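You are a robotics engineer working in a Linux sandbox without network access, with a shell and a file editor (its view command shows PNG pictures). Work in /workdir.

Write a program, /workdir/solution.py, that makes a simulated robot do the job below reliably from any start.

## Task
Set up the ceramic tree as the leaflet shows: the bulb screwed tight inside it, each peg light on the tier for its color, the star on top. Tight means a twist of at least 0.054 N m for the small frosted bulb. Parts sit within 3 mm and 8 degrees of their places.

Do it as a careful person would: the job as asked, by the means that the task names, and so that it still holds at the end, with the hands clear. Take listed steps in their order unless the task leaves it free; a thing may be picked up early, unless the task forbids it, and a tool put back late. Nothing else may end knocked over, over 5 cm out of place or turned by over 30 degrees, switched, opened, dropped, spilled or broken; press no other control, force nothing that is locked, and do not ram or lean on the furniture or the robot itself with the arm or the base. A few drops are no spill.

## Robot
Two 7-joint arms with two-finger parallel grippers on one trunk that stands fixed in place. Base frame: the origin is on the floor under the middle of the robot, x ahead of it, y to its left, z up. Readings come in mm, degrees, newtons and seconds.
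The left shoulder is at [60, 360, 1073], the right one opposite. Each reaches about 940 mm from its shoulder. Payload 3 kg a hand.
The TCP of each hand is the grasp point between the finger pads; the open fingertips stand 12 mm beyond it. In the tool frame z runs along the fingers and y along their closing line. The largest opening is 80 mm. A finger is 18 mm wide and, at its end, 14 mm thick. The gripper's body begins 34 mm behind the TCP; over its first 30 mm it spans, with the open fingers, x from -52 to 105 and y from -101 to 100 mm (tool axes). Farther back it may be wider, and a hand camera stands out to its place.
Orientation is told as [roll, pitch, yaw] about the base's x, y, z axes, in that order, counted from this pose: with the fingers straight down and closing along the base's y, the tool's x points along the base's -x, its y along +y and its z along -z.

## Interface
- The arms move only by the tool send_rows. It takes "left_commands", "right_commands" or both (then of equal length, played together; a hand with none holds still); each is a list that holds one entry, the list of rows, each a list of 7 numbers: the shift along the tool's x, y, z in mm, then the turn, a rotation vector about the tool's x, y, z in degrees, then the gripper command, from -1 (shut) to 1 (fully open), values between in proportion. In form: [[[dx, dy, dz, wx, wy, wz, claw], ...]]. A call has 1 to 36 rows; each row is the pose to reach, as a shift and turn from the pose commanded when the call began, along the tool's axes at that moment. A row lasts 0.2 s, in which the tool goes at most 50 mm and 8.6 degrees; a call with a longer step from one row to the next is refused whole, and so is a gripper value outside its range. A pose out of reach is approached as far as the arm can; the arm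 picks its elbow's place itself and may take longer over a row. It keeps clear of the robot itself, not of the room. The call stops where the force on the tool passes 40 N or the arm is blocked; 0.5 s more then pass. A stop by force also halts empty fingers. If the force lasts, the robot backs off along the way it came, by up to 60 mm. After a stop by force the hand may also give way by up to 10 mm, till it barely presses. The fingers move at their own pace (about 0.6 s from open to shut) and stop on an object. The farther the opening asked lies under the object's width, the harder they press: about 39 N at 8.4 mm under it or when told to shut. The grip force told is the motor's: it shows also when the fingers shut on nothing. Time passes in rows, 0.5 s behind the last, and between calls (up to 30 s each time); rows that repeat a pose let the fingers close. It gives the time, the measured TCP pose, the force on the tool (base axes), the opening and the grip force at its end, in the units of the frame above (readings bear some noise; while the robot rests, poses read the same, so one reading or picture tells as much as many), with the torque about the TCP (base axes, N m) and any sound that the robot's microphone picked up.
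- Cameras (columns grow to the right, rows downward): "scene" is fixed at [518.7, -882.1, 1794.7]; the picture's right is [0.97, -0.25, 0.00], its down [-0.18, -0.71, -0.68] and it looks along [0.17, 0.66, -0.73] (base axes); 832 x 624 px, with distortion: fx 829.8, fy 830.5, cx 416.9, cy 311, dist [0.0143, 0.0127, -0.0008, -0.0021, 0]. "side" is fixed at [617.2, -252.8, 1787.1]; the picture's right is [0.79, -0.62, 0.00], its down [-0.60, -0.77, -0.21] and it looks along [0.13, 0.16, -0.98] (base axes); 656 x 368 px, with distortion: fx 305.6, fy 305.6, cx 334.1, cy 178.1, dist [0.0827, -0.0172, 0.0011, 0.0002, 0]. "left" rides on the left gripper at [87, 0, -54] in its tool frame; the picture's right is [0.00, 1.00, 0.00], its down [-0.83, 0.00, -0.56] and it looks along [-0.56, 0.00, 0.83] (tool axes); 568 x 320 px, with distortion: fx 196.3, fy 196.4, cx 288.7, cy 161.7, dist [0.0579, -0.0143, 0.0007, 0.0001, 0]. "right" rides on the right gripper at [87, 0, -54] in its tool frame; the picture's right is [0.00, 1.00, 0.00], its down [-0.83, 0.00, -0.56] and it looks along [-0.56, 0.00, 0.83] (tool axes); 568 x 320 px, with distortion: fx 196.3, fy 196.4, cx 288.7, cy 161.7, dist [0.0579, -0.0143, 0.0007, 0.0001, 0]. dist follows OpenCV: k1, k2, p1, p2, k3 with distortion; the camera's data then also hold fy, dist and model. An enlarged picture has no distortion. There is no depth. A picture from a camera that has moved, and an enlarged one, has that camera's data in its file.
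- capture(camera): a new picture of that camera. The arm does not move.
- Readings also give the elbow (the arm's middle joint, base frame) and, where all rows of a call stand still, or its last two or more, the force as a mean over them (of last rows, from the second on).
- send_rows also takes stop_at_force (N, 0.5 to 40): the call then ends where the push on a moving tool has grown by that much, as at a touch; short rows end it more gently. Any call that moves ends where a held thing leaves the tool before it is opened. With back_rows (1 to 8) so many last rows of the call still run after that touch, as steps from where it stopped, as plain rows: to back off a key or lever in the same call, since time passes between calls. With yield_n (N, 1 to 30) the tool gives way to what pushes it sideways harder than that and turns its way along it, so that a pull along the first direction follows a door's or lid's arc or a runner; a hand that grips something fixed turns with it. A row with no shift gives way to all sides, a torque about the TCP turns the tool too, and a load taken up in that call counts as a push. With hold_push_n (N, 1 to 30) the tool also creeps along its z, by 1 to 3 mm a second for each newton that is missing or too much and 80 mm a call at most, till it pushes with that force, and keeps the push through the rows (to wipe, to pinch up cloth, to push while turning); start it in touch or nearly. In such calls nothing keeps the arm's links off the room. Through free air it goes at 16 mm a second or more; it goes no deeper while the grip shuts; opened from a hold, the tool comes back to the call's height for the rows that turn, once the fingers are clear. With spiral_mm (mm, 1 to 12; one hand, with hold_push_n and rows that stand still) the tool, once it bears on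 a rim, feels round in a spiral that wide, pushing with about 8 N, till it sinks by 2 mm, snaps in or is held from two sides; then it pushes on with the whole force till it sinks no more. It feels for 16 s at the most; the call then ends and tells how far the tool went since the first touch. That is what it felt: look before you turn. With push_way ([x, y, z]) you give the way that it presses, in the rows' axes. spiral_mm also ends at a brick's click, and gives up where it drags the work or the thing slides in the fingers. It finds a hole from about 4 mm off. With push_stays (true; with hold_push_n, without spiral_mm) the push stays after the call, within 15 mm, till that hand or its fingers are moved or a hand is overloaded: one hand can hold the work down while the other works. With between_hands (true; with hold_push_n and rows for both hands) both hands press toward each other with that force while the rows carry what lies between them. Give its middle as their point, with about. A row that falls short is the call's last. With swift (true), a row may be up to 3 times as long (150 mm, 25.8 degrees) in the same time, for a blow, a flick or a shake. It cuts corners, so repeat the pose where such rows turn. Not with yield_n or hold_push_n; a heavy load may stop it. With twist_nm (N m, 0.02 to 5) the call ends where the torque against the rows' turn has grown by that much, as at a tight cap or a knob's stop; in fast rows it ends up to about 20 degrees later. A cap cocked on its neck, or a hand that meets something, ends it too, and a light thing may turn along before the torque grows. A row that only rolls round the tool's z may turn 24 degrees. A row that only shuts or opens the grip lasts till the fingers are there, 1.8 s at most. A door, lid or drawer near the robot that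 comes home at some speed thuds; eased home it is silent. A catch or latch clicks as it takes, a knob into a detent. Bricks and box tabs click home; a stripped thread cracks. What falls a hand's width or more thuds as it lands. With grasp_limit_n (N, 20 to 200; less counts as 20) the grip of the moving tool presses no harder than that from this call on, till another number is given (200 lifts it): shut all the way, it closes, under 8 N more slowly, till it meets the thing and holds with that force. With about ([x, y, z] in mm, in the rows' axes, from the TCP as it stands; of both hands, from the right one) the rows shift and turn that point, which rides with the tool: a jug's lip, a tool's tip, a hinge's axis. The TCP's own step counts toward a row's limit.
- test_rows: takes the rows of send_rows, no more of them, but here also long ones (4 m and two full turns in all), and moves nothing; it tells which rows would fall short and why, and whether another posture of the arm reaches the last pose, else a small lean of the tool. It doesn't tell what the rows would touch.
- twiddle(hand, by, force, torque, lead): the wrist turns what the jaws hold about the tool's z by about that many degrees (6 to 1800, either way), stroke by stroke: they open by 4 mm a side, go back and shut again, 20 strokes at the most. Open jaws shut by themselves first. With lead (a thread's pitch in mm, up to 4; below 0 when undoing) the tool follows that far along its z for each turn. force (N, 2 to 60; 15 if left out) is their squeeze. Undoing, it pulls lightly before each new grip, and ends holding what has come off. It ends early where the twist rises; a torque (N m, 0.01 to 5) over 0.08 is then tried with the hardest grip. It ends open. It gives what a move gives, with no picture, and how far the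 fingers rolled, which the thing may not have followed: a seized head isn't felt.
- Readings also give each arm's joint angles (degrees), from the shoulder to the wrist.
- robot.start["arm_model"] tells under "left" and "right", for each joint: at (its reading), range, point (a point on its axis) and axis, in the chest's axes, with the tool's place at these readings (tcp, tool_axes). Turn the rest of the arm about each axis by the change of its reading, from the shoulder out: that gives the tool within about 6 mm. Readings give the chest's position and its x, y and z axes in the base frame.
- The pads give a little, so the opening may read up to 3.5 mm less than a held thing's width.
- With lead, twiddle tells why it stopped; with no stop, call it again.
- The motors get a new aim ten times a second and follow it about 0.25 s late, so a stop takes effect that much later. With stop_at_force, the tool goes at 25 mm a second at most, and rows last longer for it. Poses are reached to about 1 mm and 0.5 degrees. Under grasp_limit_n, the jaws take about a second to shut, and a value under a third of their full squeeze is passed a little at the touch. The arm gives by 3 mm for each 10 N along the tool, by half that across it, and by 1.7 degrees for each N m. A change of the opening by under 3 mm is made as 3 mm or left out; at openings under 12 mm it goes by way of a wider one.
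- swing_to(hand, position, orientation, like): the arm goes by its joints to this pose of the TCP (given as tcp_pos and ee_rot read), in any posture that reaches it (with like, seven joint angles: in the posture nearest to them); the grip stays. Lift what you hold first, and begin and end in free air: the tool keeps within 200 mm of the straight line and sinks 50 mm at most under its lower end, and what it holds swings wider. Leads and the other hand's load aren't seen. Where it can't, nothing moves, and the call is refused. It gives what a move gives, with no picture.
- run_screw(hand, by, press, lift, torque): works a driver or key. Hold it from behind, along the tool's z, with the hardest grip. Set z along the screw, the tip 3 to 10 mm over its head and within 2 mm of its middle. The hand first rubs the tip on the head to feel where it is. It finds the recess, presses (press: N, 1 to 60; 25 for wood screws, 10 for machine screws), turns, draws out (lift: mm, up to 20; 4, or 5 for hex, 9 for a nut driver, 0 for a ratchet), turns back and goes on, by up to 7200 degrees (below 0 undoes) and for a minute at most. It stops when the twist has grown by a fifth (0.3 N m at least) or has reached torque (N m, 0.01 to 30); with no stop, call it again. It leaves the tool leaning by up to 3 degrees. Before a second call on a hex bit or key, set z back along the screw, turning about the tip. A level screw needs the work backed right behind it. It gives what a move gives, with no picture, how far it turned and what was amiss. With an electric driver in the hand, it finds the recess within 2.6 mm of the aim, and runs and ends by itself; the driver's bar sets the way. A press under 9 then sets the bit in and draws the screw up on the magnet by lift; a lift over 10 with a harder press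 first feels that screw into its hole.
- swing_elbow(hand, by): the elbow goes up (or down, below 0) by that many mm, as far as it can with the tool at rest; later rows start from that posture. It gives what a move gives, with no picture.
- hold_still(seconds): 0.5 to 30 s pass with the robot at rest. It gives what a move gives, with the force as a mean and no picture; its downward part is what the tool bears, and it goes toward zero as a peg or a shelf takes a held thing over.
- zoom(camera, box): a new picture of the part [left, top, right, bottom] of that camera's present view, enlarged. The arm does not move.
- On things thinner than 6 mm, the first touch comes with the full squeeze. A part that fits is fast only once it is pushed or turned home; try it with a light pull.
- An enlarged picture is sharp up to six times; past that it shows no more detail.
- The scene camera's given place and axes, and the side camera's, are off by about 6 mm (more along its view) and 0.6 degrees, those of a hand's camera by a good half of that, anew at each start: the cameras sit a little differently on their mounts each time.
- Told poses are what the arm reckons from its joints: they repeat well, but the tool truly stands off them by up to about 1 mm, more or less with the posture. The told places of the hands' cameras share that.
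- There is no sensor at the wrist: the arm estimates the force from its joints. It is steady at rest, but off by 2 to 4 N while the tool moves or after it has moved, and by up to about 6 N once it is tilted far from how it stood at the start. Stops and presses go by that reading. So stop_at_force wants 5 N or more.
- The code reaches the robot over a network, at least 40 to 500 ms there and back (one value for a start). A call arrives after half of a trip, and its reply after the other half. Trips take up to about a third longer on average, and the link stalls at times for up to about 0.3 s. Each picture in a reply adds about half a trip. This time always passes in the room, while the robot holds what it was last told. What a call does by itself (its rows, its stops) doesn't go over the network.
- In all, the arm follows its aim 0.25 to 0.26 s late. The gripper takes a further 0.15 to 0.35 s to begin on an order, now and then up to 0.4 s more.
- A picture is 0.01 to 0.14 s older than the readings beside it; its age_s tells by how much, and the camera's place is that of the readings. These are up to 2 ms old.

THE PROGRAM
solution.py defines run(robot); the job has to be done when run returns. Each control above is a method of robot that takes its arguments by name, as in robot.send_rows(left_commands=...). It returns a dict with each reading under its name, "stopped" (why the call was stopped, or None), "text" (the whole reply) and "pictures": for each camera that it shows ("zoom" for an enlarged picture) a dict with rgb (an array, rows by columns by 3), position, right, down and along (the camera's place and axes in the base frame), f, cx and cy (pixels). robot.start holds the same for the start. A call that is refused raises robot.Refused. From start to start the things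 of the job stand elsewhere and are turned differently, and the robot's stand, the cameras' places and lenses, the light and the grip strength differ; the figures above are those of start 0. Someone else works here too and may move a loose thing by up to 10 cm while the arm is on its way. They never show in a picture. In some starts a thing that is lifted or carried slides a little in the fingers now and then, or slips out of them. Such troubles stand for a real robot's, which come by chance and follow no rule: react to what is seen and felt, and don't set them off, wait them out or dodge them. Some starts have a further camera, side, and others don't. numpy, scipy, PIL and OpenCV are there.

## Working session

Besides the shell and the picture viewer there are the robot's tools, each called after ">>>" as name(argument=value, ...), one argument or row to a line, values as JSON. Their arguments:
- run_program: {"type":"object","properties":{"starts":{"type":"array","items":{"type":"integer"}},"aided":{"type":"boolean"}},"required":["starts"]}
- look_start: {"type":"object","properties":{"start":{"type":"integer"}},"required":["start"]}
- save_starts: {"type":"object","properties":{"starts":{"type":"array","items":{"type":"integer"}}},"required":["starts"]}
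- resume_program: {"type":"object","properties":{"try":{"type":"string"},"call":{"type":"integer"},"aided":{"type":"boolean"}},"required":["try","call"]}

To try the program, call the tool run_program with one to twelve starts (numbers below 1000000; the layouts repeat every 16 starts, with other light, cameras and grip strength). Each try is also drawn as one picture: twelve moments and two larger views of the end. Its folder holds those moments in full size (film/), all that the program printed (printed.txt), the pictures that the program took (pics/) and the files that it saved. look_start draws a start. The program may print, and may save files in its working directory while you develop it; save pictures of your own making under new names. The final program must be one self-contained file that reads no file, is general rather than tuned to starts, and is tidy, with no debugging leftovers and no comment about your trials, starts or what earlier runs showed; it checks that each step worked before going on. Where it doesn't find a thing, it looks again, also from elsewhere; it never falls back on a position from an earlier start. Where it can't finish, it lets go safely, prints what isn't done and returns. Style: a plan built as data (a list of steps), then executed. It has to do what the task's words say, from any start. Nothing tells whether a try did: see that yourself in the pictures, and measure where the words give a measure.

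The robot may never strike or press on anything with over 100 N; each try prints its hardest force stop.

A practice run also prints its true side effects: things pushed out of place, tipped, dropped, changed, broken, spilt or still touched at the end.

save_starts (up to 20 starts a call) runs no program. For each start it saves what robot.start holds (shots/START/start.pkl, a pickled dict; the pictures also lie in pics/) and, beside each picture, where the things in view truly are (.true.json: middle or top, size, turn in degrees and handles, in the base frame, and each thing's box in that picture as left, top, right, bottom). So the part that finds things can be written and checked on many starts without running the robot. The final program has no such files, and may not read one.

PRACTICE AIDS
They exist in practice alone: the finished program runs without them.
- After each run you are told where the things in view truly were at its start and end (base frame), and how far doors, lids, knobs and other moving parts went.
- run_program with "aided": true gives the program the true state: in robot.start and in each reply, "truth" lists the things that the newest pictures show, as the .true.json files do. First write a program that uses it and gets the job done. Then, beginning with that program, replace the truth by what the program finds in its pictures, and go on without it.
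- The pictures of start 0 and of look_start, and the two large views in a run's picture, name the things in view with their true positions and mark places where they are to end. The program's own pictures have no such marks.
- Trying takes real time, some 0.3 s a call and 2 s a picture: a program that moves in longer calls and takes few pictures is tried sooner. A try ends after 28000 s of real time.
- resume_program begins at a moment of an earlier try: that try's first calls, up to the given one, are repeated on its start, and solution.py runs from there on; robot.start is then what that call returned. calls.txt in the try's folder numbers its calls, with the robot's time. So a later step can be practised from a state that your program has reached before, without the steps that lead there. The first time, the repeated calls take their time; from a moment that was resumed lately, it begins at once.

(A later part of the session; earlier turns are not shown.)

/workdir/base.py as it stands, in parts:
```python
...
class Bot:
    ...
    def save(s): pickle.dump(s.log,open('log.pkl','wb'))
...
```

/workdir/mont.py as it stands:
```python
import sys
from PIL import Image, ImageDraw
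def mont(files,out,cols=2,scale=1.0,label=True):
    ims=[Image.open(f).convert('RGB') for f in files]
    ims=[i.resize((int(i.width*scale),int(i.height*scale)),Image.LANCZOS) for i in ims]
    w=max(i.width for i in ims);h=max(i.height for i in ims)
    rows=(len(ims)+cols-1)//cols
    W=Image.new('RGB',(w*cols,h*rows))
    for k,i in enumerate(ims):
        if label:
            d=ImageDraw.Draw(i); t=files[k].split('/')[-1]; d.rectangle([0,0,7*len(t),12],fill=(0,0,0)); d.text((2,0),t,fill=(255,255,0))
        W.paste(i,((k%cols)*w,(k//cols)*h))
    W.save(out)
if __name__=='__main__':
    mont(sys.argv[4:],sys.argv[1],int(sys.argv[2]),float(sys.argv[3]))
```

View /workdir/tmp/m.png

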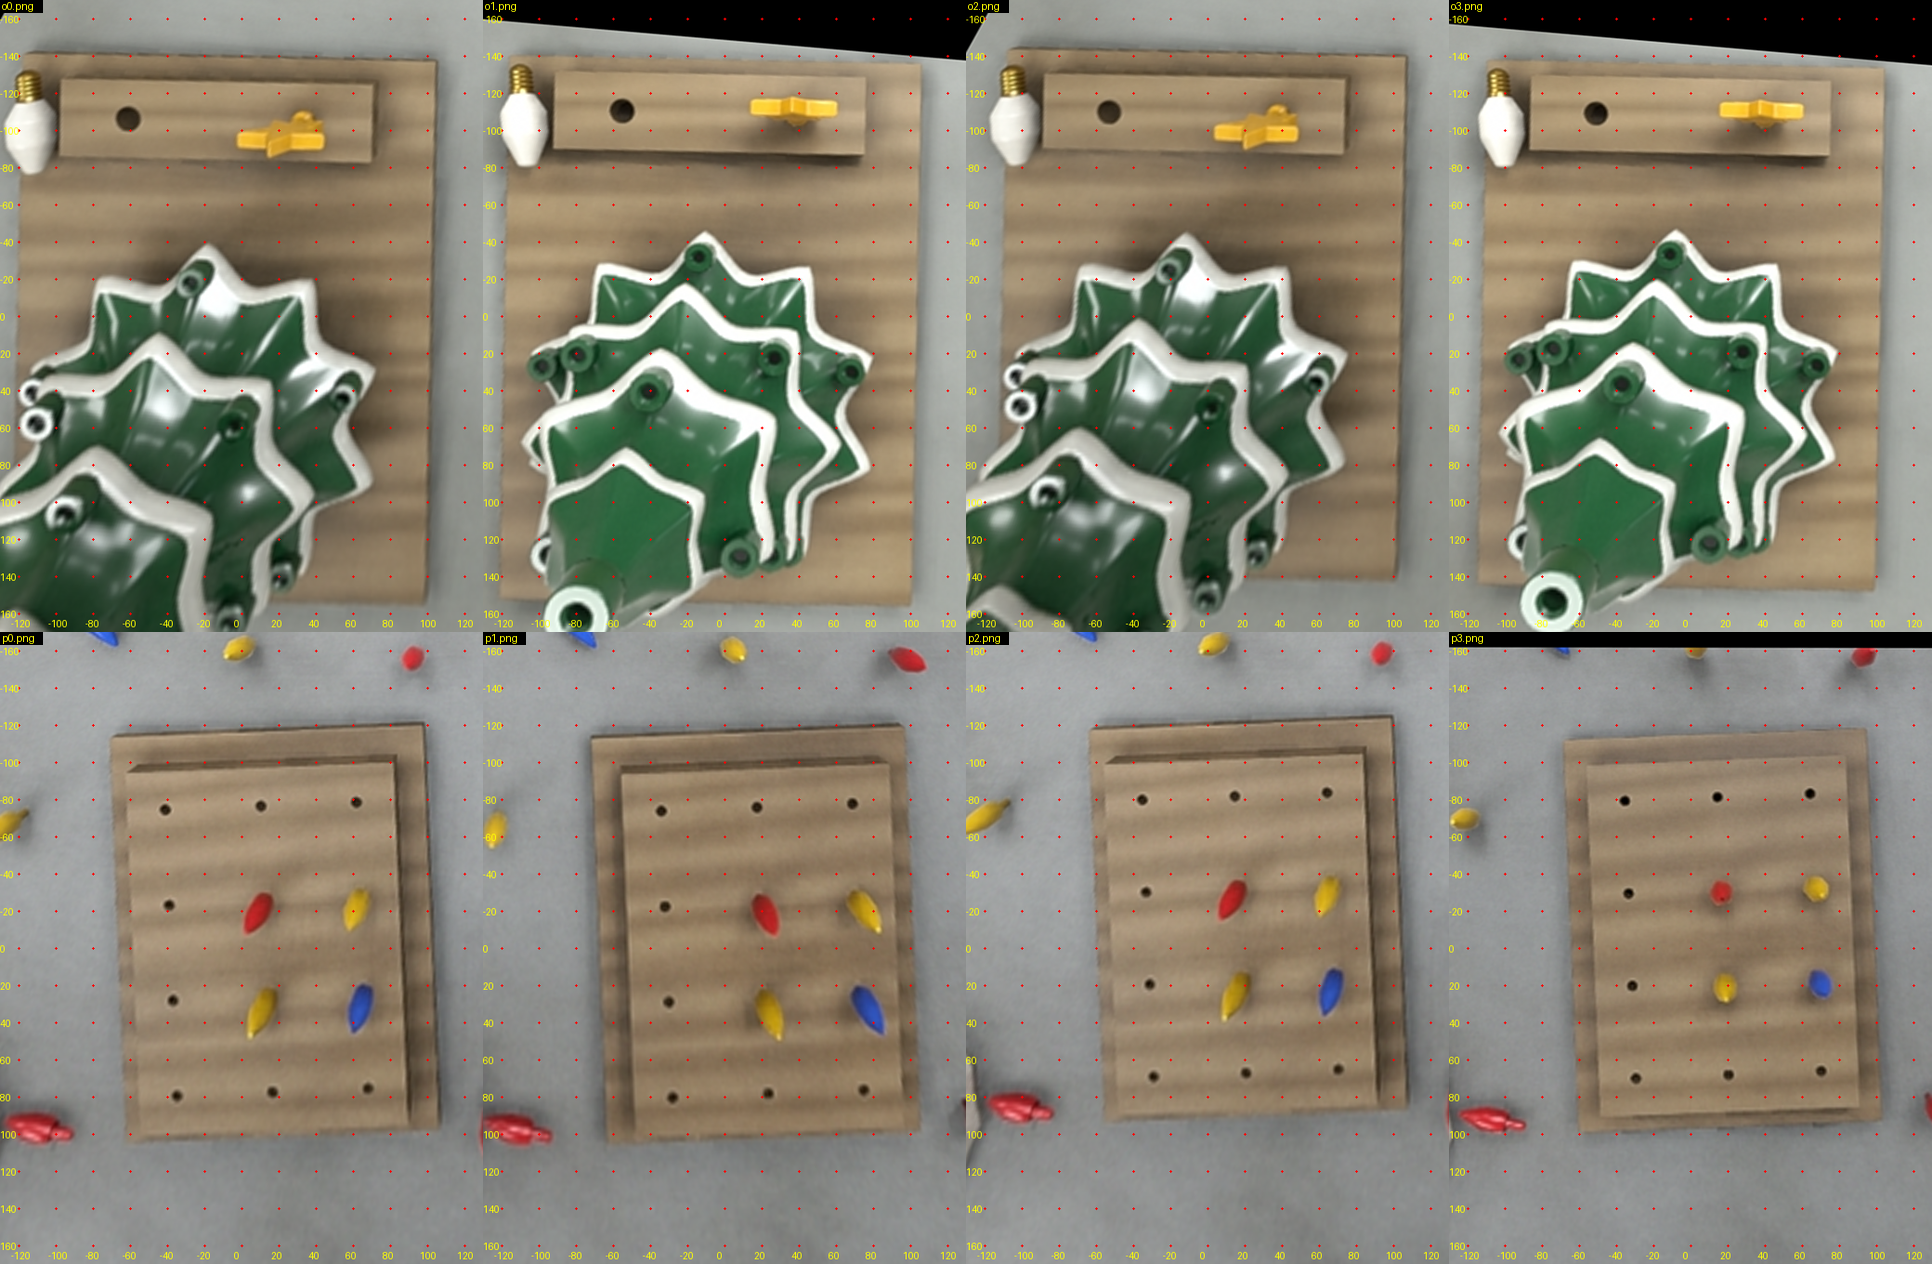

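```bash
cd /workdir && cat > src/a_geometry.py <<'E'
"""Sets up the ceramic tree: bulb into the stand, tree on the stand, peg lights by colour, star on top.

Everything is found with the two hand cameras.  Lengths are in mm, angles in degrees, poses are 4 x 4 matrices.
"""
import itertools
from dataclasses import dataclass, field

import cv2
import numpy as np
from numpy.linalg import inv, norm
from scipy import ndimage
from scipy.spatial.distance import cdist
from scipy.spatial.transform import Rotation


# ------------------------------------------------------------------------------------------------ geometry

UP = np.array([0.0, 0.0, 1.0])
FINGERS_DOWN = np.diag([-1.0, 1.0, -1.0, 1.0])


def frame(position=(0, 0, 0), roll=0.0, pitch=0.0, yaw=0.0):
    pose = np.eye(4)
    pose[:3, :3] = Rotation.from_euler("xyz", [roll, pitch, yaw], degrees=True).as_matrix()
    pose[:3, 3] = position
    return pose


def tool_frame(position, orientation=(0, 0, 0)):
    """The tool pose for a position and an orientation as the robot tells them."""
    return frame(position, *orientation) @ FINGERS_DOWN


def orientation_of(tool):
    return Rotation.from_matrix((tool @ FINGERS_DOWN)[..., :3, :3]).as_euler("xyz", degrees=True)


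def place_of(pose):
    return pose[..., :3, 3]


def axis_of(pose):
    return pose[..., :3, 2]


def tilt_of(pose):
    return np.degrees(np.arccos(np.clip(pose[..., 2, 2], -1, 1)))


def yaw_of(pose):
    return bearing(pose[..., :3, 0])


def bearing(vector):
    return np.degrees(np.arctan2(vector[..., 1], vector[..., 0]))


def wrapped(angle, period=360.0):
    return (angle + period / 2) % period - period / 2


def unit(vectors):
    return vectors / np.maximum(norm(vectors, axis=-1, keepdims=True), 1e-9)


def carry(pose, points):
    """Points given in the frame `pose`, told in the frame that `pose` is given in."""
    return np.asarray(points, float) @ np.swapaxes(pose[..., :3, :3], -1, -2) + (
        place_of(pose) if pose.ndim == 2 else place_of(pose)[..., None, :])


def shifted(pose, offset):
    pose = pose.copy()
    pose[..., :3, 3] += offset
    return pose


def ring(radius, height, count, phase=0.0):
    angles = np.radians(phase + np.arange(count) * 360 / count)
    return np.c_[radius * np.cos(angles), radius * np.sin(angles), np.full(count, float(height))]


def lathe(*profile):
    """The points of a round piece with the given (height, radius) profile."""
    return np.vstack([ring(radius, height, 24) for height, radius in profile])


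def block(low, high):
    return np.array(list(itertools.product(*zip(low, high))), float)


def balls_at(points, radius):
    points = np.atleast_2d(points)
    return np.c_[points, np.broadcast_to(radius, len(points))]


def ball_ring(radius, height, size):
    return balls_at(ring(radius, height, int(np.ceil(2 * np.pi * radius / size))), size)


def ball_row(*profile):
    return np.array([[0, 0, height, radius] for height, radius in profile], float)


# ------------------------------------------------------------------------------------------------ the kit

@dataclass
class Shape:
    """A part in its own frame: the origin is at its foot, z runs up its axis."""
    pieces: list    # (colour, points of a convex piece): what it looks like
    cores: list     # (colour, balls inside it): what to search for
    balls: np.ndarray   # balls that fill it: what to keep clear of
    middle: float   # the height of its thickest place


@dataclass
class Tier:
    """A white star-shaped rim of the tree with the holes that stand on its tips."""
    colour: str
    holes: int
    tips: int
    phase: float
    tip_radius: float
    notch_radius: float
    height: float
    hole_radius: float
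    hole_height: float

    def rim(self, angles):
        """The line where the green glaze meets the white rim."""
        from_tip = np.abs(wrapped(angles - self.phase, 360 / self.tips)) * self.tips / 180
        share = np.interp(from_tip, np.linspace(0, 1, 6), [1, 0.78, 0.49, 0.232, 0.058, 0])
        radius = self.notch_radius + share * (self.tip_radius - self.notch_radius)
        turn = np.radians(angles)
        return np.c_[radius * np.cos(turn), radius * np.sin(turn), np.full(len(turn), self.height)]

    def mouths(self):
        return ring(self.hole_radius, self.hole_height, self.holes, self.phase)


TIERS = [
    Tier("red", 5, 10, 54, 83.2, 66.6, 29.0, 77.9, 38.3),
    Tier("yellow", 4, 8, 45, 63.3, 50.5, 74.8, 57.8, 84.1),
    Tier("blue", 3, 6, 30, 44.4, 35.5, 118.6, 39.0, 128.2),
    Tier("star", 1, 6, 30, 25.5, 21.3, 159.3, 0.0, 197.0),
]
PEG_COLOURS = ("red", "yellow", "blue")
STEM = 11.0             # how deep a peg or the star sinks into its hole
TREE_SEAT = 34.0        # the tree's foot above the stand's
SOCKET_TOP = 48.0
BULB_LOOSE = 42.0       # the bulb's foot above the stand's before and after it is screwed in
BULB_HOME = 34.0
BULB_LEAD = 2.6
BULB_TWIST = 0.054
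STAND_DOTS = 12
BOARD_LOW, BOARD_HIGH = 9.0, 22.5


def peg_shape(colour):
    balls = ball_row((2.4, 2.4), (6, 2.4), (9.5, 2.4), (15, 5.6), (18, 5.9), (22, 5.8), (26, 5.0), (30, 4.2),
                     (34, 2.6), (37.5, 1.4))
    stem = lathe((0, 1.4), (1, 2.4), (11, 2.4))
    body = lathe((11, 4.9), (14, 5.8), (22, 5.9), (30.5, 4.3), (39, 0.9))
    return Shape([(colour, stem), (colour, body)], [(colour, balls[1:9] * [1, 1, 1, 0.85])], balls, 19.0)


def bulb_shape():
    base = ball_row((5, 5), (8.5, 5.7), (12, 5.7))
    glass = ball_row((20, 7), (26, 10), (31, 11), (36, 10.7), (42, 8), (48, 5))
    pieces = [("brass", lathe((0, 2.5), (3.5, 5.7), (15.5, 5.7))),
              ("white", lathe((16, 5.8), (25, 11), (37, 11), (52.5, 4.5)))]
    cores = [("white", glass * [1, 1, 1, 0.7]), ("brass", base * [1, 1, 1, 0.6])]
    return Shape(pieces, cores, np.vstack([base, glass]), 31.0)


def star_shape():
    middle = np.array([0, 0, 37.6])
    tips, notches = ring(22, 0, 5, 90)[:, [0, 2, 1]], ring(10, 0, 5, 54)[:, [0, 2, 1]]
    arms = [middle + np.array([tips[k], notches[k], notches[(k + 1) % 5], [0, 0, 0]]) for k in range(5)]
    pieces = [("yellow", np.vstack([arm + [0, 4, 0], arm - [0, 4, 0]])) for arm in arms]
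    pieces += [("yellow", lathe(*profile)) for profile in
               ([(0, 1.4), (1, 2.4), (11, 2.4)], [(11, 6), (14, 6)], [(14, 4), (28, 4)])]
    inner = balls_at(middle + np.vstack([tips * 0.3, tips * 0.6]), 4.0)
    balls = np.vstack([inner, balls_at(middle + tips * 0.85, 4.0), ball_row((5, 2.4), (13, 6), (20, 4), (26, 4))])
    return Shape(pieces, [("yellow", np.vstack([ball_row((37.6, 4)), inner]) * [1, 1, 1, 0.7])], balls, 37.6)


def stand_shape():
    pieces = [("black", lathe((34, 11), (SOCKET_TOP, 11))), ("", lathe((0, 66), (12, 66), (42.5, 44.5)))]
    cores = [("black", ball_row((41, 6))), ("white", balls_at(ring(41, 42, 10), 1.5))]
    balls = [ball_ring(*row) for row in
             ((59, 8, 7), (50, 18, 8), (41.2, 31, 4), (41.2, 39, 3.5), (31, 27, 7), (19, 27, 7), (6, 43, 5))]
    return Shape(pieces, cores, np.vstack(balls), 41.0)


def tree_shape():
    pieces, balls = [], []
    for tier, above in zip(TIERS, [66.0, 110.0, 152.0, 185.0]):
        rim = tier.rim(tier.phase + np.arange(tier.tips * 8) * 45 / tier.tips)
        pieces.append(("", np.vstack([rim, rim * [1.05, 1.05, 1] - 7 * UP, ring(tier.notch_radius / 2, above, 12)])))
        balls.append(balls_at(rim - 4 * UP, 4.5))
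        balls += [balls_at(rim[::2] * [share, share, 1] + rise * UP, 6.0) for share, rise in ((0.8, 4), (0.62, 15))]
        if tier.hole_radius:
            balls += [balls_at(tier.mouths() - sink * UP, 6.5) for sink in (5, 9)]
    pieces += [("", lathe((0, 36.5), (25, 36.5))), ("", lathe((184, 9), (197, 9)))]
    balls += [ball_ring(30, 8, 7), ball_ring(5, 193, 4), ball_row((187, 9))]
    return Shape(pieces, [], np.vstack(balls), 80.0)


SHAPES = {**{colour: peg_shape(colour) for colour in PEG_COLOURS},
          "bulb": bulb_shape(), "star": star_shape(), "stand": stand_shape(), "tree": tree_shape()}


@dataclass(eq=False)
class Part:
    kind: str
    pose: np.ndarray
    seat: np.ndarray = None     # its pose in the tree's frame, once it sits on the tree

    @property
    def shape(self):
        return SHAPES[self.kind]

    @property
    def middle(self):
        return carry(self.pose, self.shape.middle * UP)

    @property
    def upright(self):
        return tilt_of(self.pose) < 12

    def balls(self):
        return balls_at(carry(self.pose, self.shape.balls[:, :3]), self.shape.balls[:, 3])

    def hulls(self):
        return [carry(self.pose, points) for _, points in self.shape.pieces]
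E
cat > src/b_vision.py <<'E'


# ------------------------------------------------------------------------------------------------ pictures

class View:
    """An undistorted picture with the pose of its camera (x right, y down, z along) and of the tool."""

    def __init__(self, picture, camera, tool, gain, opening):
        self.rgb = picture["rgb"].astype(np.float32) * gain
        self.f, self.centre = picture["f"], np.array([picture["cx"], picture["cy"]]) - 0.5
        self.camera, self.tool, self.opening = camera, tool, opening
        self.size = self.rgb.shape[:2]
        self.cache = {}

    @property
    def eye(self):
        return place_of(self.camera)

    def project(self, points):
        local = (points - self.eye) @ self.camera[:3, :3]
        return local[..., :2] / np.maximum(local[..., 2:], 1.0) * self.f + self.centre

    def scale(self, points):
        """Pixels per mm at these points."""
        return self.f / np.maximum((points - self.eye) @ self.camera[:3, 2], 1.0)

    def rays(self, pixels):
        return np.c_[(pixels - self.centre) / self.f, np.ones(len(pixels))] @ self.camera[:3, :3].T

    @staticmethod
    def sample(image, pixels):
        return ndimage.map_coordinates(image, [pixels[..., 1], pixels[..., 0]], np.float32, order=1, cval=np.nan)

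    def stencil(self, hulls, grow=0):
        """Where these convex pieces lie in the picture."""
        mask = np.zeros(self.size, np.uint8)
        for points in hulls:
            pixels = np.clip(self.project(points), -8000, 8000)
            cv2.fillConvexPoly(mask, cv2.convexHull(np.round(pixels * 8).astype(np.int32)), 1, shift=3)
        return cv2.dilate(mask, np.ones((2 * grow + 1,) * 2, np.uint8))

    def fingers(self):
        inner = self.opening / 2
        boxes = [((-9, inner + 1, -6), (9, inner + 14, 10)), ((-11, inner + 9, -34), (11, inner + 26, -6))]
        return [carry(self.tool, block(low, high) * [1, side, 1]) for low, high in boxes for side in (-1, 1)]

    def contrast(self, colour):
        """A picture that is bright where things have this colour."""
        if colour not in self.cache:
            self.cache[colour] = self.rgb @ np.array(CONTRASTS[colour], np.float32)
        return self.cache[colour]

    def mask(self, colour):
        if "masks" not in self.cache:
            self.cache["masks"] = colour_masks(self.rgb)
        return self.cache["masks"][colour]

    def thickness(self, colour):
        """For each pixel, how deep it lies inside a patch of this colour."""
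        if (colour, "thickness") not in self.cache:
            mask = cv2.morphologyEx(self.mask(colour).astype(np.uint8), cv2.MORPH_CLOSE, np.ones((3, 3), np.uint8))
            if colour != "white":
                mask = ndimage.binary_fill_holes(mask).astype(np.uint8)
            self.cache[colour, "thickness"] = cv2.distanceTransform(mask, cv2.DIST_L2, 5)
        return self.cache[colour, "thickness"]


CONTRASTS = {"red": (1, -0.8, -0.2), "yellow": (0.5, 0.5, -1), "brass": (0.6, 0.4, -1), "blue": (-0.8, -0.2, 1),
             "white": (0.2, 0.3, 0.5), "black": (-0.3, -0.4, -0.3), "rim": (1, -0.6, 0.6)}


def table_colour(rgb):
    """The commonest near-grey colour of a picture."""
    pixels = rgb.reshape(-1, 3)
    top = pixels.max(1)
    return np.median(pixels[top - pixels.min(1) <= 0.2 * top], axis=0)


def colour_masks(rgb):
    """Colour classes of a picture whose gain makes the table grey, at a level near 1."""
    hue, saturation, value = cv2.split(cv2.cvtColor(cv2.GaussianBlur(rgb, (0, 0), 0.7), cv2.COLOR_RGB2HSV))
    pale = saturation < 0.13
    level = np.clip(np.median(value[pale]), 0.7, 1.3) if pale.any() else 1.0

    def near(middle, width):
        return np.abs(wrapped(hue - middle)) < width

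    return {"red": near(357, 15) & (saturation > 0.42) & (value > 0.25),
            "yellow": (near(47, 11) & (saturation > 0.55) | near(51, 9) & (saturation > 0.38)) & (value > 0.4),
            "brass": near(44, 12) & (saturation > 0.5) | near(48, 8) & (saturation > 0.33),
            "blue": near(225, 22) & (saturation > 0.38) & (value > 0.25),
            "green": near(140, 35) & (saturation > 0.25),
            "wood": near(31, 11) & (saturation > 0.22) & (saturation < 0.65),
            "white": (saturation < 0.2) & (value > 1.14 * level),
            "black": (value < 0.62 * level) & (saturation < 0.4),
            "table": (saturation < 0.1) & (np.abs(value / level - 0.95) < 0.35)}


# ------------------------------------------------------------------------------------------------ fitting

def line_edges(view, colour, points, along, inward):
    """Edge samples on a line; `inward` points to the side that has the colour."""
    pixels = view.project(points)
    normals = unit(view.project(points + along) - pixels)[:, ::-1] * [1, -1]
    normals *= -np.sign(np.sum((view.project(points + inward) - pixels) * normals, axis=1))[:, None]
    return colour, points, normals


def outline_edges(view, part, ignored):
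    """Edge samples along the outline of a part."""
    hulls = part.hulls()
    own = view.stencil([hull for (colour, _), hull in zip(part.shape.pieces, hulls) if colour])
    for (colour, _), hull in zip(part.shape.pieces, hulls):
        if not colour:
            continue
        pixels = view.project(hull)
        corners = cv2.convexHull(pixels.astype(np.float32), returnPoints=False)[:, 0]
        corners = np.r_[corners, corners[0]]
        sides = np.diff(pixels[corners], axis=0)
        run = np.r_[0, np.cumsum(norm(sides, axis=1))]
        stations = np.linspace(0, run[-1], int(np.clip(run[-1] / 2, 8, 120)), endpoint=False)
        points = np.transpose([np.interp(stations, run, values) for values in hull[corners].T])
        normals = unit(sides[np.searchsorted(run, stations, "right") - 1])[:, ::-1] * [1, -1]
        seen = view.sample(own | ignored, view.project(points) + 2.5 * normals) == 0
        yield colour, points[seen], normals[seen]


def rim_edges(view, tree, ignored):
    """Edge samples along the visible stretches of the tree's rims."""
    posts = [carry(tree.pose, mouth + lathe((-11, 7.5), (1, 7.5))) for tier in TIERS[:3] for mouth in tier.mouths()]
    hidden = ignored | view.stencil(posts)
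    for tier, hull in reversed(list(zip(TIERS, tree.hulls()))):
        angles = np.linspace(0.3, 360.3, tier.tips * 22, endpoint=False)
        points = carry(tree.pose, tier.rim(angles))
        along = unit(carry(tree.pose, tier.rim(angles + 0.2)) - points)
        outward, up = np.cross(along, axis_of(tree.pose)), axis_of(tree.pose)
        seen = np.sum((outward + up) * unit(view.eye - points), axis=1) > 0.4
        seen &= view.sample(hidden, view.project(points)) == 0
        yield line_edges(view, "rim", points[seen], along[seen], (outward - up)[seen])
        hidden = hidden | view.stencil([hull], 2)


PAD_LINES = [((8.75, 3, 9.6), (8.75, 9, 9.6), (0, 0, -1)), ((8.75, 11, -4), (8.75, 11, 8), (0, -1, 0)),
             ((7, 10, -5.8), (-7, 10, -5.8), (0, -1, 0)), ((-8.75, 2, -5.5), (-8.75, 8, -5.5), (0, 0, 1))]


def pad_edges(view, tool):
    """Edge samples along the black finger pads."""
    for (start, end, inward), side in itertools.product(PAD_LINES, (-1, 1)):
        mirror = np.array([1, side, 1])
        points = carry(tool, (np.linspace(start, end, 16) + [0, view.opening / 2, 0]) * mirror)
        yield line_edges(view, "black", points, unit(points[1] - points[0]), tool[:3, :3] @ (inward * mirror))


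def trace(view, colour, points, normals, reach):
    """For each edge sample, the plane through the eye in which the nearest strong edge lies, and its strength."""
    pixels = view.project(points)
    span = np.ceil(max(2.0, reach * np.median(view.scale(points))))
    steps = np.arange(-span - 1.5, span + 1.6, 0.5)
    profile = view.sample(view.contrast(colour), pixels[:, None] + normals[:, None] * steps[:, None])
    fall, steps = np.nan_to_num(profile[:, :-4] - profile[:, 4:]), steps[2:-2]
    best = np.clip(np.argmax(fall * (1 - 0.4 * (steps / steps[-1]) ** 2), axis=1), 1, len(steps) - 2)
    before, peak, after = (fall[np.arange(len(best)), best + k] for k in (-1, 0, 1))
    offset = steps[best] + np.clip((before - after) / np.minimum(before - 2 * peak + after, -1e-6), -2, 2) / 4
    across = np.sum(((pixels - view.centre) + normals * offset[:, None]) * normals, axis=1) / view.f
    planes = unit(np.c_[normals, -across]) @ view.camera[:3, :3].T
    return planes, np.clip(peak / 0.08 - 0.5, 0, 1)


def fit_edges(views, edges, guess, pivot, play, reach, axes=np.eye(3)):
    """Moves a pose till its edges lie on those of the pictures.

    `play` holds the expected errors of the guess: three shifts and three turns about `pivot`, along `axes`.
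    Returns the pose and the share of the edge samples that agree with it.
    """
    spread = np.r_[play[:3], np.radians(play[3:]), 0.7]
    change, pose, agreed = np.zeros(7), guess, 0.0
    for reach in np.geomspace(reach, 0.8, 5):
        found = [(points, *trace(view, colour, points, normals, reach), np.tile(view.eye, (len(points), 1)),
                  1 / view.scale(points))
                 for view in views for colour, points, normals in edges(view, pose) if len(points)]
        if not found:
            return guess, 0.0
        points, planes, strength, eyes, pixel = (np.concatenate(column) for column in zip(*found))
        local = carry(inv(pose), points)
        noise = np.hypot(0.1, 0.4 * pixel)
        for _ in range(4):
            points = carry(pose, local)
            miss = np.sum(planes * (points - eyes), axis=1) + change[6] * pixel
            arms = points - pivot - axes @ change[:3]
            slope = np.c_[planes @ axes, np.cross(arms, planes) @ axes, pixel] * spread
            weight = strength / (1 + (miss / np.maximum(reach / 3, noise)) ** 2) / noise ** 2
            weight *= min(1.0, 40 * len(views) / len(miss))
            change += spread * np.linalg.solve(slope.T @ (slope * weight[:, None]) + np.eye(7),
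                                               -slope.T @ (weight * miss) - change / np.maximum(spread, 1e-9))
            motion = frame(pivot + axes @ change[:3])
            motion[:3, :3] = Rotation.from_rotvec(axes @ change[3:6]).as_matrix()
            pose = motion @ shifted(guess, -pivot)
        agreed = np.mean(strength * (np.abs(miss) < 3 * noise))
    return pose, agreed


def fit_part(views, part, play, reach, others=(), axes=np.eye(3)):
    """The part's pose as the pictures show it, and how well they agree."""
    near = [hull for other in others if other is not part for hull in other.hulls()]
    ignored = {view: view.stencil(near + view.fingers(), 2) for view in views}
    samples = rim_edges if part.kind == "tree" else outline_edges
    return fit_edges(views, lambda view, pose: samples(view, Part(part.kind, pose), ignored[view]),
                     part.pose, part.middle, np.array(play, float), reach, axes)


def true_mount(view):
    """The camera's pose on the tool, from where the picture shows the finger pads."""
    tool, agreed = fit_edges([view], pad_edges, view.tool, view.eye, np.array([2, 2, 2, 0.2, 0.2, 0.2]), 5.0)
    return inv(tool) @ view.camera, agreed
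E
cat > off.py <<'E'
import pickle,glob,sys,time
exec(open('src/a_geometry.py').read()+open('src/b_vision.py').read()+(open('src/c_search.py').read() if glob.glob('src/c_search.py') else ''))
from PIL import Image,ImageDraw
from mont import mont
np.set_printoptions(precision=2,suppress=True,linewidth=170)
def told(p):
    T=np.eye(4);T[:3,:3]=Rotation.from_matrix(np.array([p['right'],p['down'],p['along']],float).T).as_matrix();T[:3,3]=p['position'];return T
def load(run,calib=True):
    L=pickle.load(open(f'runs/{run}/log.pkl','rb'));V=[];M={};G={};C={}
    for h in('left','right'):
        E=[e for e in L if e['cam']==h]
        if not E: continue
        Ts=[inv(tool_frame(e['state'][h+'_tcp_pos'],e['state'][h+'_ee_rot']))@told(e['pic']) for e in E]
        M[h]=np.eye(4);M[h][:3,:3]=Rotation.from_matrix([T[:3,:3] for T in Ts]).mean().as_matrix();M[h][:3,3]=np.median([T[:3,3] for T in Ts],0);C[h]=M[h]
        w=[e for e in E if e['tag']=='wide'] or E;G[h]=(1/table_colour(w[0]['pic']['rgb'].astype(np.float32))).astype(np.float32)
    for e in L:
        h=e['cam']
        if h not in M: V.append(None);continue
        tool=told(e['pic'])@inv(M[h]);v=View(e['pic'],tool@C[h],tool,G[h],e['state'][h+'_width']);v.e=e;v.hand=h
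        if e['tag']=='fing' and calib: C[h],v.q=true_mount(v);v.camera=tool@C[h];v.corr=inv(M[h])@C[h]
        V.append(v)
    return V
RUNS=[f'013_start{s}' for s in(0,1,2,4,8,9,10,14,15,21,27,29)]
def show(v,name,edges=(),hulls=(),S=1,pts=()):
    im=Image.fromarray(v.e['pic']['rgb'] if hasattr(v,'e') else np.clip(v.rgb*140,0,255).astype(np.uint8));im=im.resize((int(im.width*S),int(im.height*S)),Image.LANCZOS);d=ImageDraw.Draw(im)
    for c,P,n in edges:
        for p in v.project(P): d.point(tuple((p+.5)*S),fill=(255,0,255))
    for P in hulls:
        H=cv2.convexHull(v.project(P).astype(np.float32))[:,0];d.polygon([tuple((p+.5)*S) for p in H],outline=(0,255,255))
    for P in pts:
        p=(v.project(np.array(P))+.5)*S;d.ellipse([*(p-1.5),*(p+1.5)],fill=(255,0,0))
    im.save(f'tmp/{name}.png');return f'tmp/{name}.png'
E
cat > t6.py <<'E'
from off import *
outs=[];C=[]
for r in RUNS:
    V=load(r)
    for v in (V[0],V[4]):
        c=np.r_[v.corr[:3,3],Rotation.from_matrix(v.corr[:3,:3]).as_rotvec(degrees=True)];C.append(np.r_[c,place_of(inv(v.tool)@v.camera)])
        print(r,round(v.q,2),C[-1])
        if len(outs)<6: outs.append(show(v,f'c{len(outs)}',pad_edges(v,v.tool)))
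print(np.mean(C,0),np.std(C,0))
mont(outs,'tmp/m.png',3,1.1)
E
python3 t6.py
```

```text
013_start0 1.0 [  2.57  -2.54  -7.24   0.18   0.01   0.08  92.93   2.47 -59.22]
013_start0 0.67 [ -1.73  -3.07   4.5    0.16   0.02   0.23  86.88  -0.43 -48.95]
013_start1 1.0 [  0.54   0.47  -1.2    0.22   0.07   0.22  86.99   0.34 -55.62]
013_start1 1.0 [ -0.96  -4.07 -10.63   0.21   0.04   0.08  94.6   -1.32 -60.65]
013_start2 1.0 [  1.15  -3.68  -4.38   0.24   0.13   0.35  91.9    1.06 -56.45]
013_start2 1.0 [ -0.72  -0.21  -1.39   0.21   0.06   0.07  89.43  -0.82 -55.18]
013_start4 1.0 [  1.71  -0.57  -6.32   0.16   0.08   0.28  90.57   1.73 -59.33]
013_start4 0.92 [ -3.76  -3.29  -4.89   0.2    0.08   0.13  90.87  -4.28 -56.34]
013_start8 1.0 [  2.8   -5.27   2.26   0.31   0.14   0.24  89.73   2.67 -49.86]
013_start8 1.0 [ -1.77  -4.02  -9.26   0.21  -0.     0.08  96.32  -0.91 -59.54]
013_start9 1.0 [ -0.13  -3.53  -3.8    0.25  -0.03   0.05  91.65  -0.17 -55.47]
013_start9 0.87 [ -0.82  -0.63  -2.94   0.17   0.    -0.12  89.44  -1.74 -56.07]
013_start10 1.0 [ -3.48  -1.63  -5.17   0.18  -0.07  -0.06  90.95  -3.39 -58.01]
013_start10 1.0 [ -1.46  -1.3   -3.17   0.2   -0.03  -0.03  87.91  -1.47 -56.49]
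013_start14 1.0 [ -2.86   0.07  -4.07   0.17   0.     0.09  88.78  -2.55 -58.38]
013_start14 0.66 [  0.88   0.89  -2.55  -0.05  -0.1   -0.04  88.4   -0.07 -56.65]
013_start15 1.0 [ -1.99  -1.5   -7.39   0.17  -0.02   0.08  91.8   -1.74 -59.96]
013_start15 0.98 [ -1.49  -2.24  -2.28   0.24  -0.07  -0.22  88.93   0.16 -54.93]
013_start21 0.88 [ -3.81  -4.93  -1.62   0.2    0.15   0.24  91.65  -3.94 -53.4 ]
013_start21 1.0 [  2.25  -0.97  -9.42   0.13  -0.1   -0.4   94.3    1.46 -61.82]
013_start27 1.0 [ -1.17  -2.69  -7.72   0.2   -0.09  -0.18  93.32  -1.32 -59.36]
013_start27 1.0 [  1.34  -1.24  -1.1    0.22   0.01  -0.16  87.94  -0.16 -54.44]
013_start29 0.75 [ -0.04   1.93  -4.05  -0.08  -0.3   -0.44  87.18  -0.09 -58.78]
013_start29 1.0 [  0.97  -1.06  -9.7    0.13   0.19   0.47  92.83  -0.28 -61.57]
[ -0.5   -1.88  -4.31   0.18   0.01   0.04  90.64  -0.62 -56.94] [1.92 1.84 3.66 0.08 0.1  0.22 2.53 1.78 3.19]
```

View /workdir/tmp/m.png

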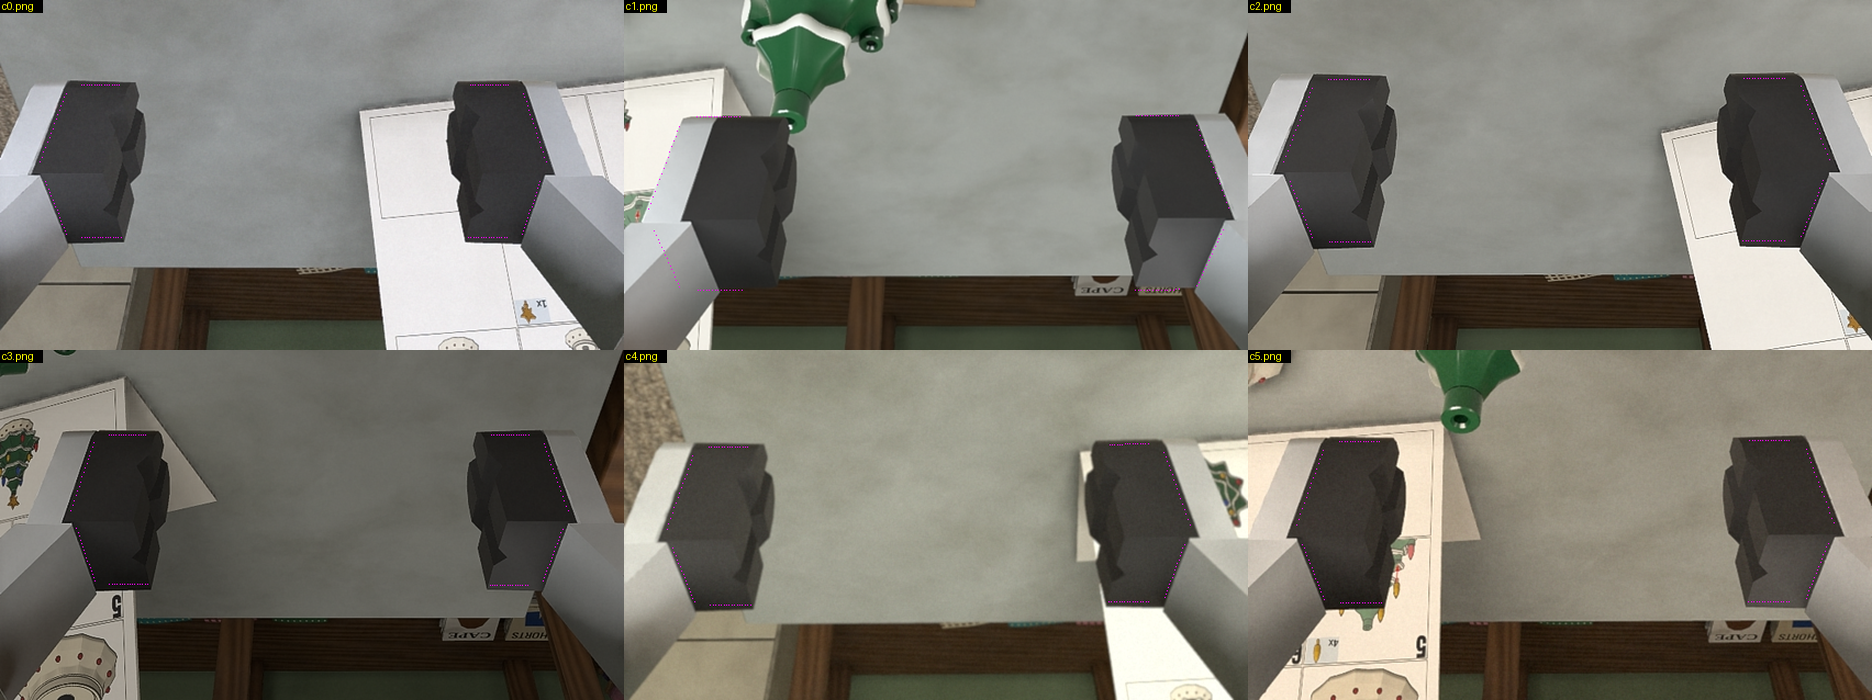

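```bash
cd /workdir && cat > t7.py <<'E'
from off import *
from scipy.optimize import least_squares
def cmat(c):
    T=np.eye(4);T[:3,:3]=Rotation.from_rotvec(c[3:6],degrees=True).as_matrix();T[:3,3]=c[:3];return T
def tparts(V):
    T={}
    for v in V:
        for t in v.e['truth']: T[(t['name'],tuple(t['centre']))]=t
    out=[]
    for t in T.values():
        n=t['name'];k=[c for c in('red','yellow','blue','stand','star','bulb') if c in n];k=k[0] if k else 'tree'
        p=Part(k,frame([*t['centre'][:2],t['foot_top_z'][0]],yaw=t['yaw']));p.t=t;out.append(p)
    return out
def pnp(W,P):
    use=[p for p in P if p.kind in PEG_COLOURS+('stand',) and p.t['tilt']<2];c=np.zeros(7);base=[v.camera.copy() for v in W]
    for reach in(7,4,2.5,1.5,1.2):
        O=[]
        for i,v in enumerate(W):
            v.camera=base[i]@cmat(c)
            for p in use:
                ig=v.stencil([h for o in P if o is not p and o.kind!='bulb' for h in o.hulls()],2)
                for col,X,n in outline_edges(v,p,ig):
                    k=X[:,2]>772 if p.pose[2,3]>755 else X[:,2]>0;X,n=X[k],n[k]
                    if len(X):
                        pl,s=trace(v,col,X,n,reach);O.append((i,X,pl@v.camera[:3,:3],s,1/v.scale(X)))
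        def res(c):
            Ts=[inv(b@cmat(c)) for b in base]
            return np.concatenate([(np.sum(carry(Ts[i],X)*pl,1)+c[6]*px)*s for i,X,pl,s,px in O]+[c[:3]*.3/3,c[3:6]*.3/.3])
        s=least_squares(res,c,loss='soft_l1',f_scale=reach/4,max_nfev=10);c=s.x
    for v,b in zip(W,base): v.camera=b
    return c,np.median(np.abs(s.fun))
if __name__=='__main__':
    out={}
    for r in RUNS:
        V=load(r,False);P=tparts(V)
        for k in(0,4):
            c,m=pnp(V[k+1:k+4],P);out[r,k]=c;print(r,k,c,round(m,2))
    A=np.array(list(out.values()));print(A.mean(0),A.std(0));pickle.dump(out,open('tmp/pnp.pkl','wb'))
E
time python3 t7.py
```

```text
013_start0 0 [ 1.04 -1.56 -0.68 -0.17  0.11  0.14 -0.46] 0.31
013_start0 4 [-3.15 -2.9   1.93  0.12 -0.5   0.59 -0.39] 0.18
013_start1 0 [-0.42  2.97  5.47  0.42  0.14  0.08 -0.45] 0.25
013_start1 4 [-0.15 -3.34 -3.2  -0.15 -0.05  0.05 -0.33] 0.19
013_start2 0 [ 0.45 -2.06  2.9   0.12  0.31  0.38 -0.73] 0.28
013_start2 4 [-0.8   2.23  3.31  0.14  0.2   0.28 -0.41] 0.23
013_start4 0 [ 0.86  1.27  0.4  -0.14  0.2   0.29 -0.41] 0.24
013_start4 4 [-2.4  -0.68  0.86  0.06  0.07  0.22 -0.45] 0.25
013_start8 0 [ 1.91 -3.7   8.57 -0.21  0.29  0.25 -0.47] 0.3
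013_start8 4 [-1.56 -1.33 -2.8   0.2  -0.06  0.21 -0.49] 0.26
013_start9 0 [-0.06 -0.93  3.13  0.28  0.02 -0.01 -0.53] 0.24
013_start9 4 [ 0.3   0.37  4.05 -0.14 -0.39 -0.1  -0.38] 0.21
013_start10 0 [-5.51  0.35  1.83 -0.11  0.38 -0.11 -0.5 ] 0.27
013_start10 4 [-1.51 -1.01  2.76 -0.22 -0.03  0.11 -0.45] 0.2
013_start14 0 [-5.27  2.03  3.48  0.26  0.47  0.11 -0.71] 0.31
013_start14 4 [ 4.75 -0.13 -4.   -0.32 -0.19  0.04 -0.38] 0.25
013_start15 0 [-3.51  2.23  0.22  0.22  0.19  0.03 -0.48] 0.28
013_start15 4 [-0.9  -0.32  4.2   0.12 -0.06 -0.17 -0.35] 0.22
013_start21 0 [-4.45 -1.71  6.27  0.07 -0.1   0.23 -0.58] 0.28
013_start21 4 [ 1.98 -0.31 -2.68 -0.33 -0.16 -0.28 -0.37] 0.26
013_start27 0 [-2.78 -0.04 -0.36  0.35  0.08 -0.1  -0.64] 0.28
013_start27 4 [ 0.93  1.6   5.77  0.06  0.14 -0.05 -0.37] 0.24
013_start29 0 [ 1.03 -0.66 -5.18 -0.13 -0.22 -0.38 -0.51] 0.23
013_start29 4 [ 0.43 -0.28 -3.85 -0.24  0.16  0.53 -0.37] 0.22
[-0.78 -0.33  1.35  0.01  0.04  0.1  -0.47] [2.41 1.74 3.57 0.21 0.23 0.23 0.11]
real	0m8.178s
user	0m8.269s
sys	0m0.092s
```

```bash
cd /workdir && cat > t8.py <<'E'
from t7 import *
import off
pn=pickle.load(open('tmp/pnp.pkl','rb'))
F=[]
for r in RUNS:
    V=load(r,False)
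    for k in(0,4):
        v=V[k];v.base=v.camera.copy();v.c=pn[r,k][:6];F.append(v)
# line params: tip z, outer y, base y, far z ; + per camera residual
def lines(p): return [((8.75,3,p[0]),(8.75,9,p[0]),(0,0,-1)),((8.75,p[1],-4),(8.75,p[1],8),(0,-1,0)),((7,p[2],-5.8),(-7,p[2],-5.8),(0,-1,0)),((-8.75,2,p[3]),(-8.75,8,p[3]),(0,0,1))]
p=np.array([9.,9.6,8.3,-5.2]);D=np.zeros((24,6))
for reach in(2,1.5,1,.7):
    off.PAD_LINES[:]=lines(p);O=[]
    for v,d in zip(F,D):
        v.camera=v.base@cmat(v.c+d);o=[]
        for col,X,n in pad_edges(v,v.tool):
            pl,s=trace(v,col,X,n,reach);o.append((pl@v.camera[:3,:3],s))
        O.append((np.concatenate([a for a,b in o]),np.concatenate([b for a,b in o])))
    def res(x):
        p=x[:4];D=x[4:].reshape(24,6);out=[]
        for v,d,(pl,s) in zip(F,D,O):
            X=np.concatenate([(np.linspace(a,b,16)+[0,v.opening/2,0])*[1,sd,1] for a,b,_ in lines(p) for sd in(-1,1)])
            out.append(np.sum(carry(inv(v.base@cmat(v.c+d))@v.tool,X)*pl,1)*s)
        return np.r_[np.concatenate(out),(D/[.7,.7,.7,.12,.12,.12]).ravel()*.15]
    s=least_squares(res,np.r_[p,D.ravel()],loss='soft_l1',f_scale=.15,max_nfev=8);p=s.x[:4];D=s.x[4:].reshape(24,6)
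    print(p,np.median(np.abs(s.fun)),D.mean(0),D.std(0))
print(np.median(s.fun[:24*128].reshape(24,8,16),axis=(0,2)))
print(D)
E
time python3 t8.py
```

```text
[ 9.76  9.22  7.73 -5.24] 0.07422897786152483 [ 0.09  0.04 -0.03 -0.07  0.11 -0.11] [0.17 0.17 0.22 0.28 0.26 0.15]
[ 9.83  9.18  7.67 -5.21] 0.03456772265200492 [ 0.14  0.05 -0.03 -0.06  0.1  -0.12] [0.25 0.42 0.79 0.26 0.25 0.15]
[ 9.91  9.2   7.64 -5.13] 0.029273289396162028 [ 0.26  0.06 -0.03 -0.03  0.04 -0.09] [0.45 0.53 0.77 0.2  0.16 0.11]
[ 9.82  9.15  7.64 -5.18] 0.02886630515503441 [ 0.43  0.19  0.02 -0.   -0.04 -0.06] [0.74 0.7  0.81 0.09 0.06 0.07]
[-0.   -0.01 -0.01  0.    0.   -0.    0.01  0.  ]
[[ 1.25  0.78  0.39 -0.03 -0.06 -0.09]
 [ 0.59 -0.11  1.66  0.34 -0.28 -0.1 ]
 [ 0.7   0.12 -0.37  0.01  0.05  0.07]
 [-0.54  1.27 -0.18  0.05  0.    0.1 ]
 [ 0.33  0.57 -0.64 -0.06 -0.02 -0.06]
 [ 0.01 -0.1   1.81  0.03 -0.07 -0.2 ]
 [ 0.49 -0.04  0.11 -0.01 -0.01 -0.08]
 [-0.8  -0.41  0.69  0.04 -0.15 -0.08]
 [ 0.5   0.42  0.2   0.09 -0.05 -0.04]
 [ 0.13 -0.15  0.46 -0.02 -0.06 -0.05]
 [-0.11 -0.01 -0.43 -0.01 -0.03  0.04]
 [-0.3   0.76 -0.44 -0.02  0.    0.04]
 [ 1.43 -0.08 -0.14 -0.02 -0.06 -0.14]
 [ 0.21  1.27  0.71 -0.01 -0.04 -0.09]
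 [ 1.76  0.21 -1.03 -0.14 -0.05 -0.17]
 [-1.11 -0.35  0.07  0.01 -0.02 -0.02]
 [ 1.19 -1.33 -0.89 -0.03 -0.   -0.05]
 [-0.51  0.32 -0.02  0.02 -0.07 -0.05]
 [ 1.26 -1.05 -1.7  -0.01  0.01 -0.03]
 [ 0.31  0.92  0.51 -0.03 -0.02 -0.08]
 [ 1.36 -0.05 -0.69 -0.07 -0.02 -0.16]
 [ 0.28 -0.76 -0.48 -0.01 -0.05 -0.12]
 [ 1.22  1.48 -0.37 -0.09 -0.01 -0.07]
 [ 0.69  0.82  1.22 -0.06 -0.01  0.03]]
real	0m13.280s
user	0m17.724s
sys	0m0.160s
```

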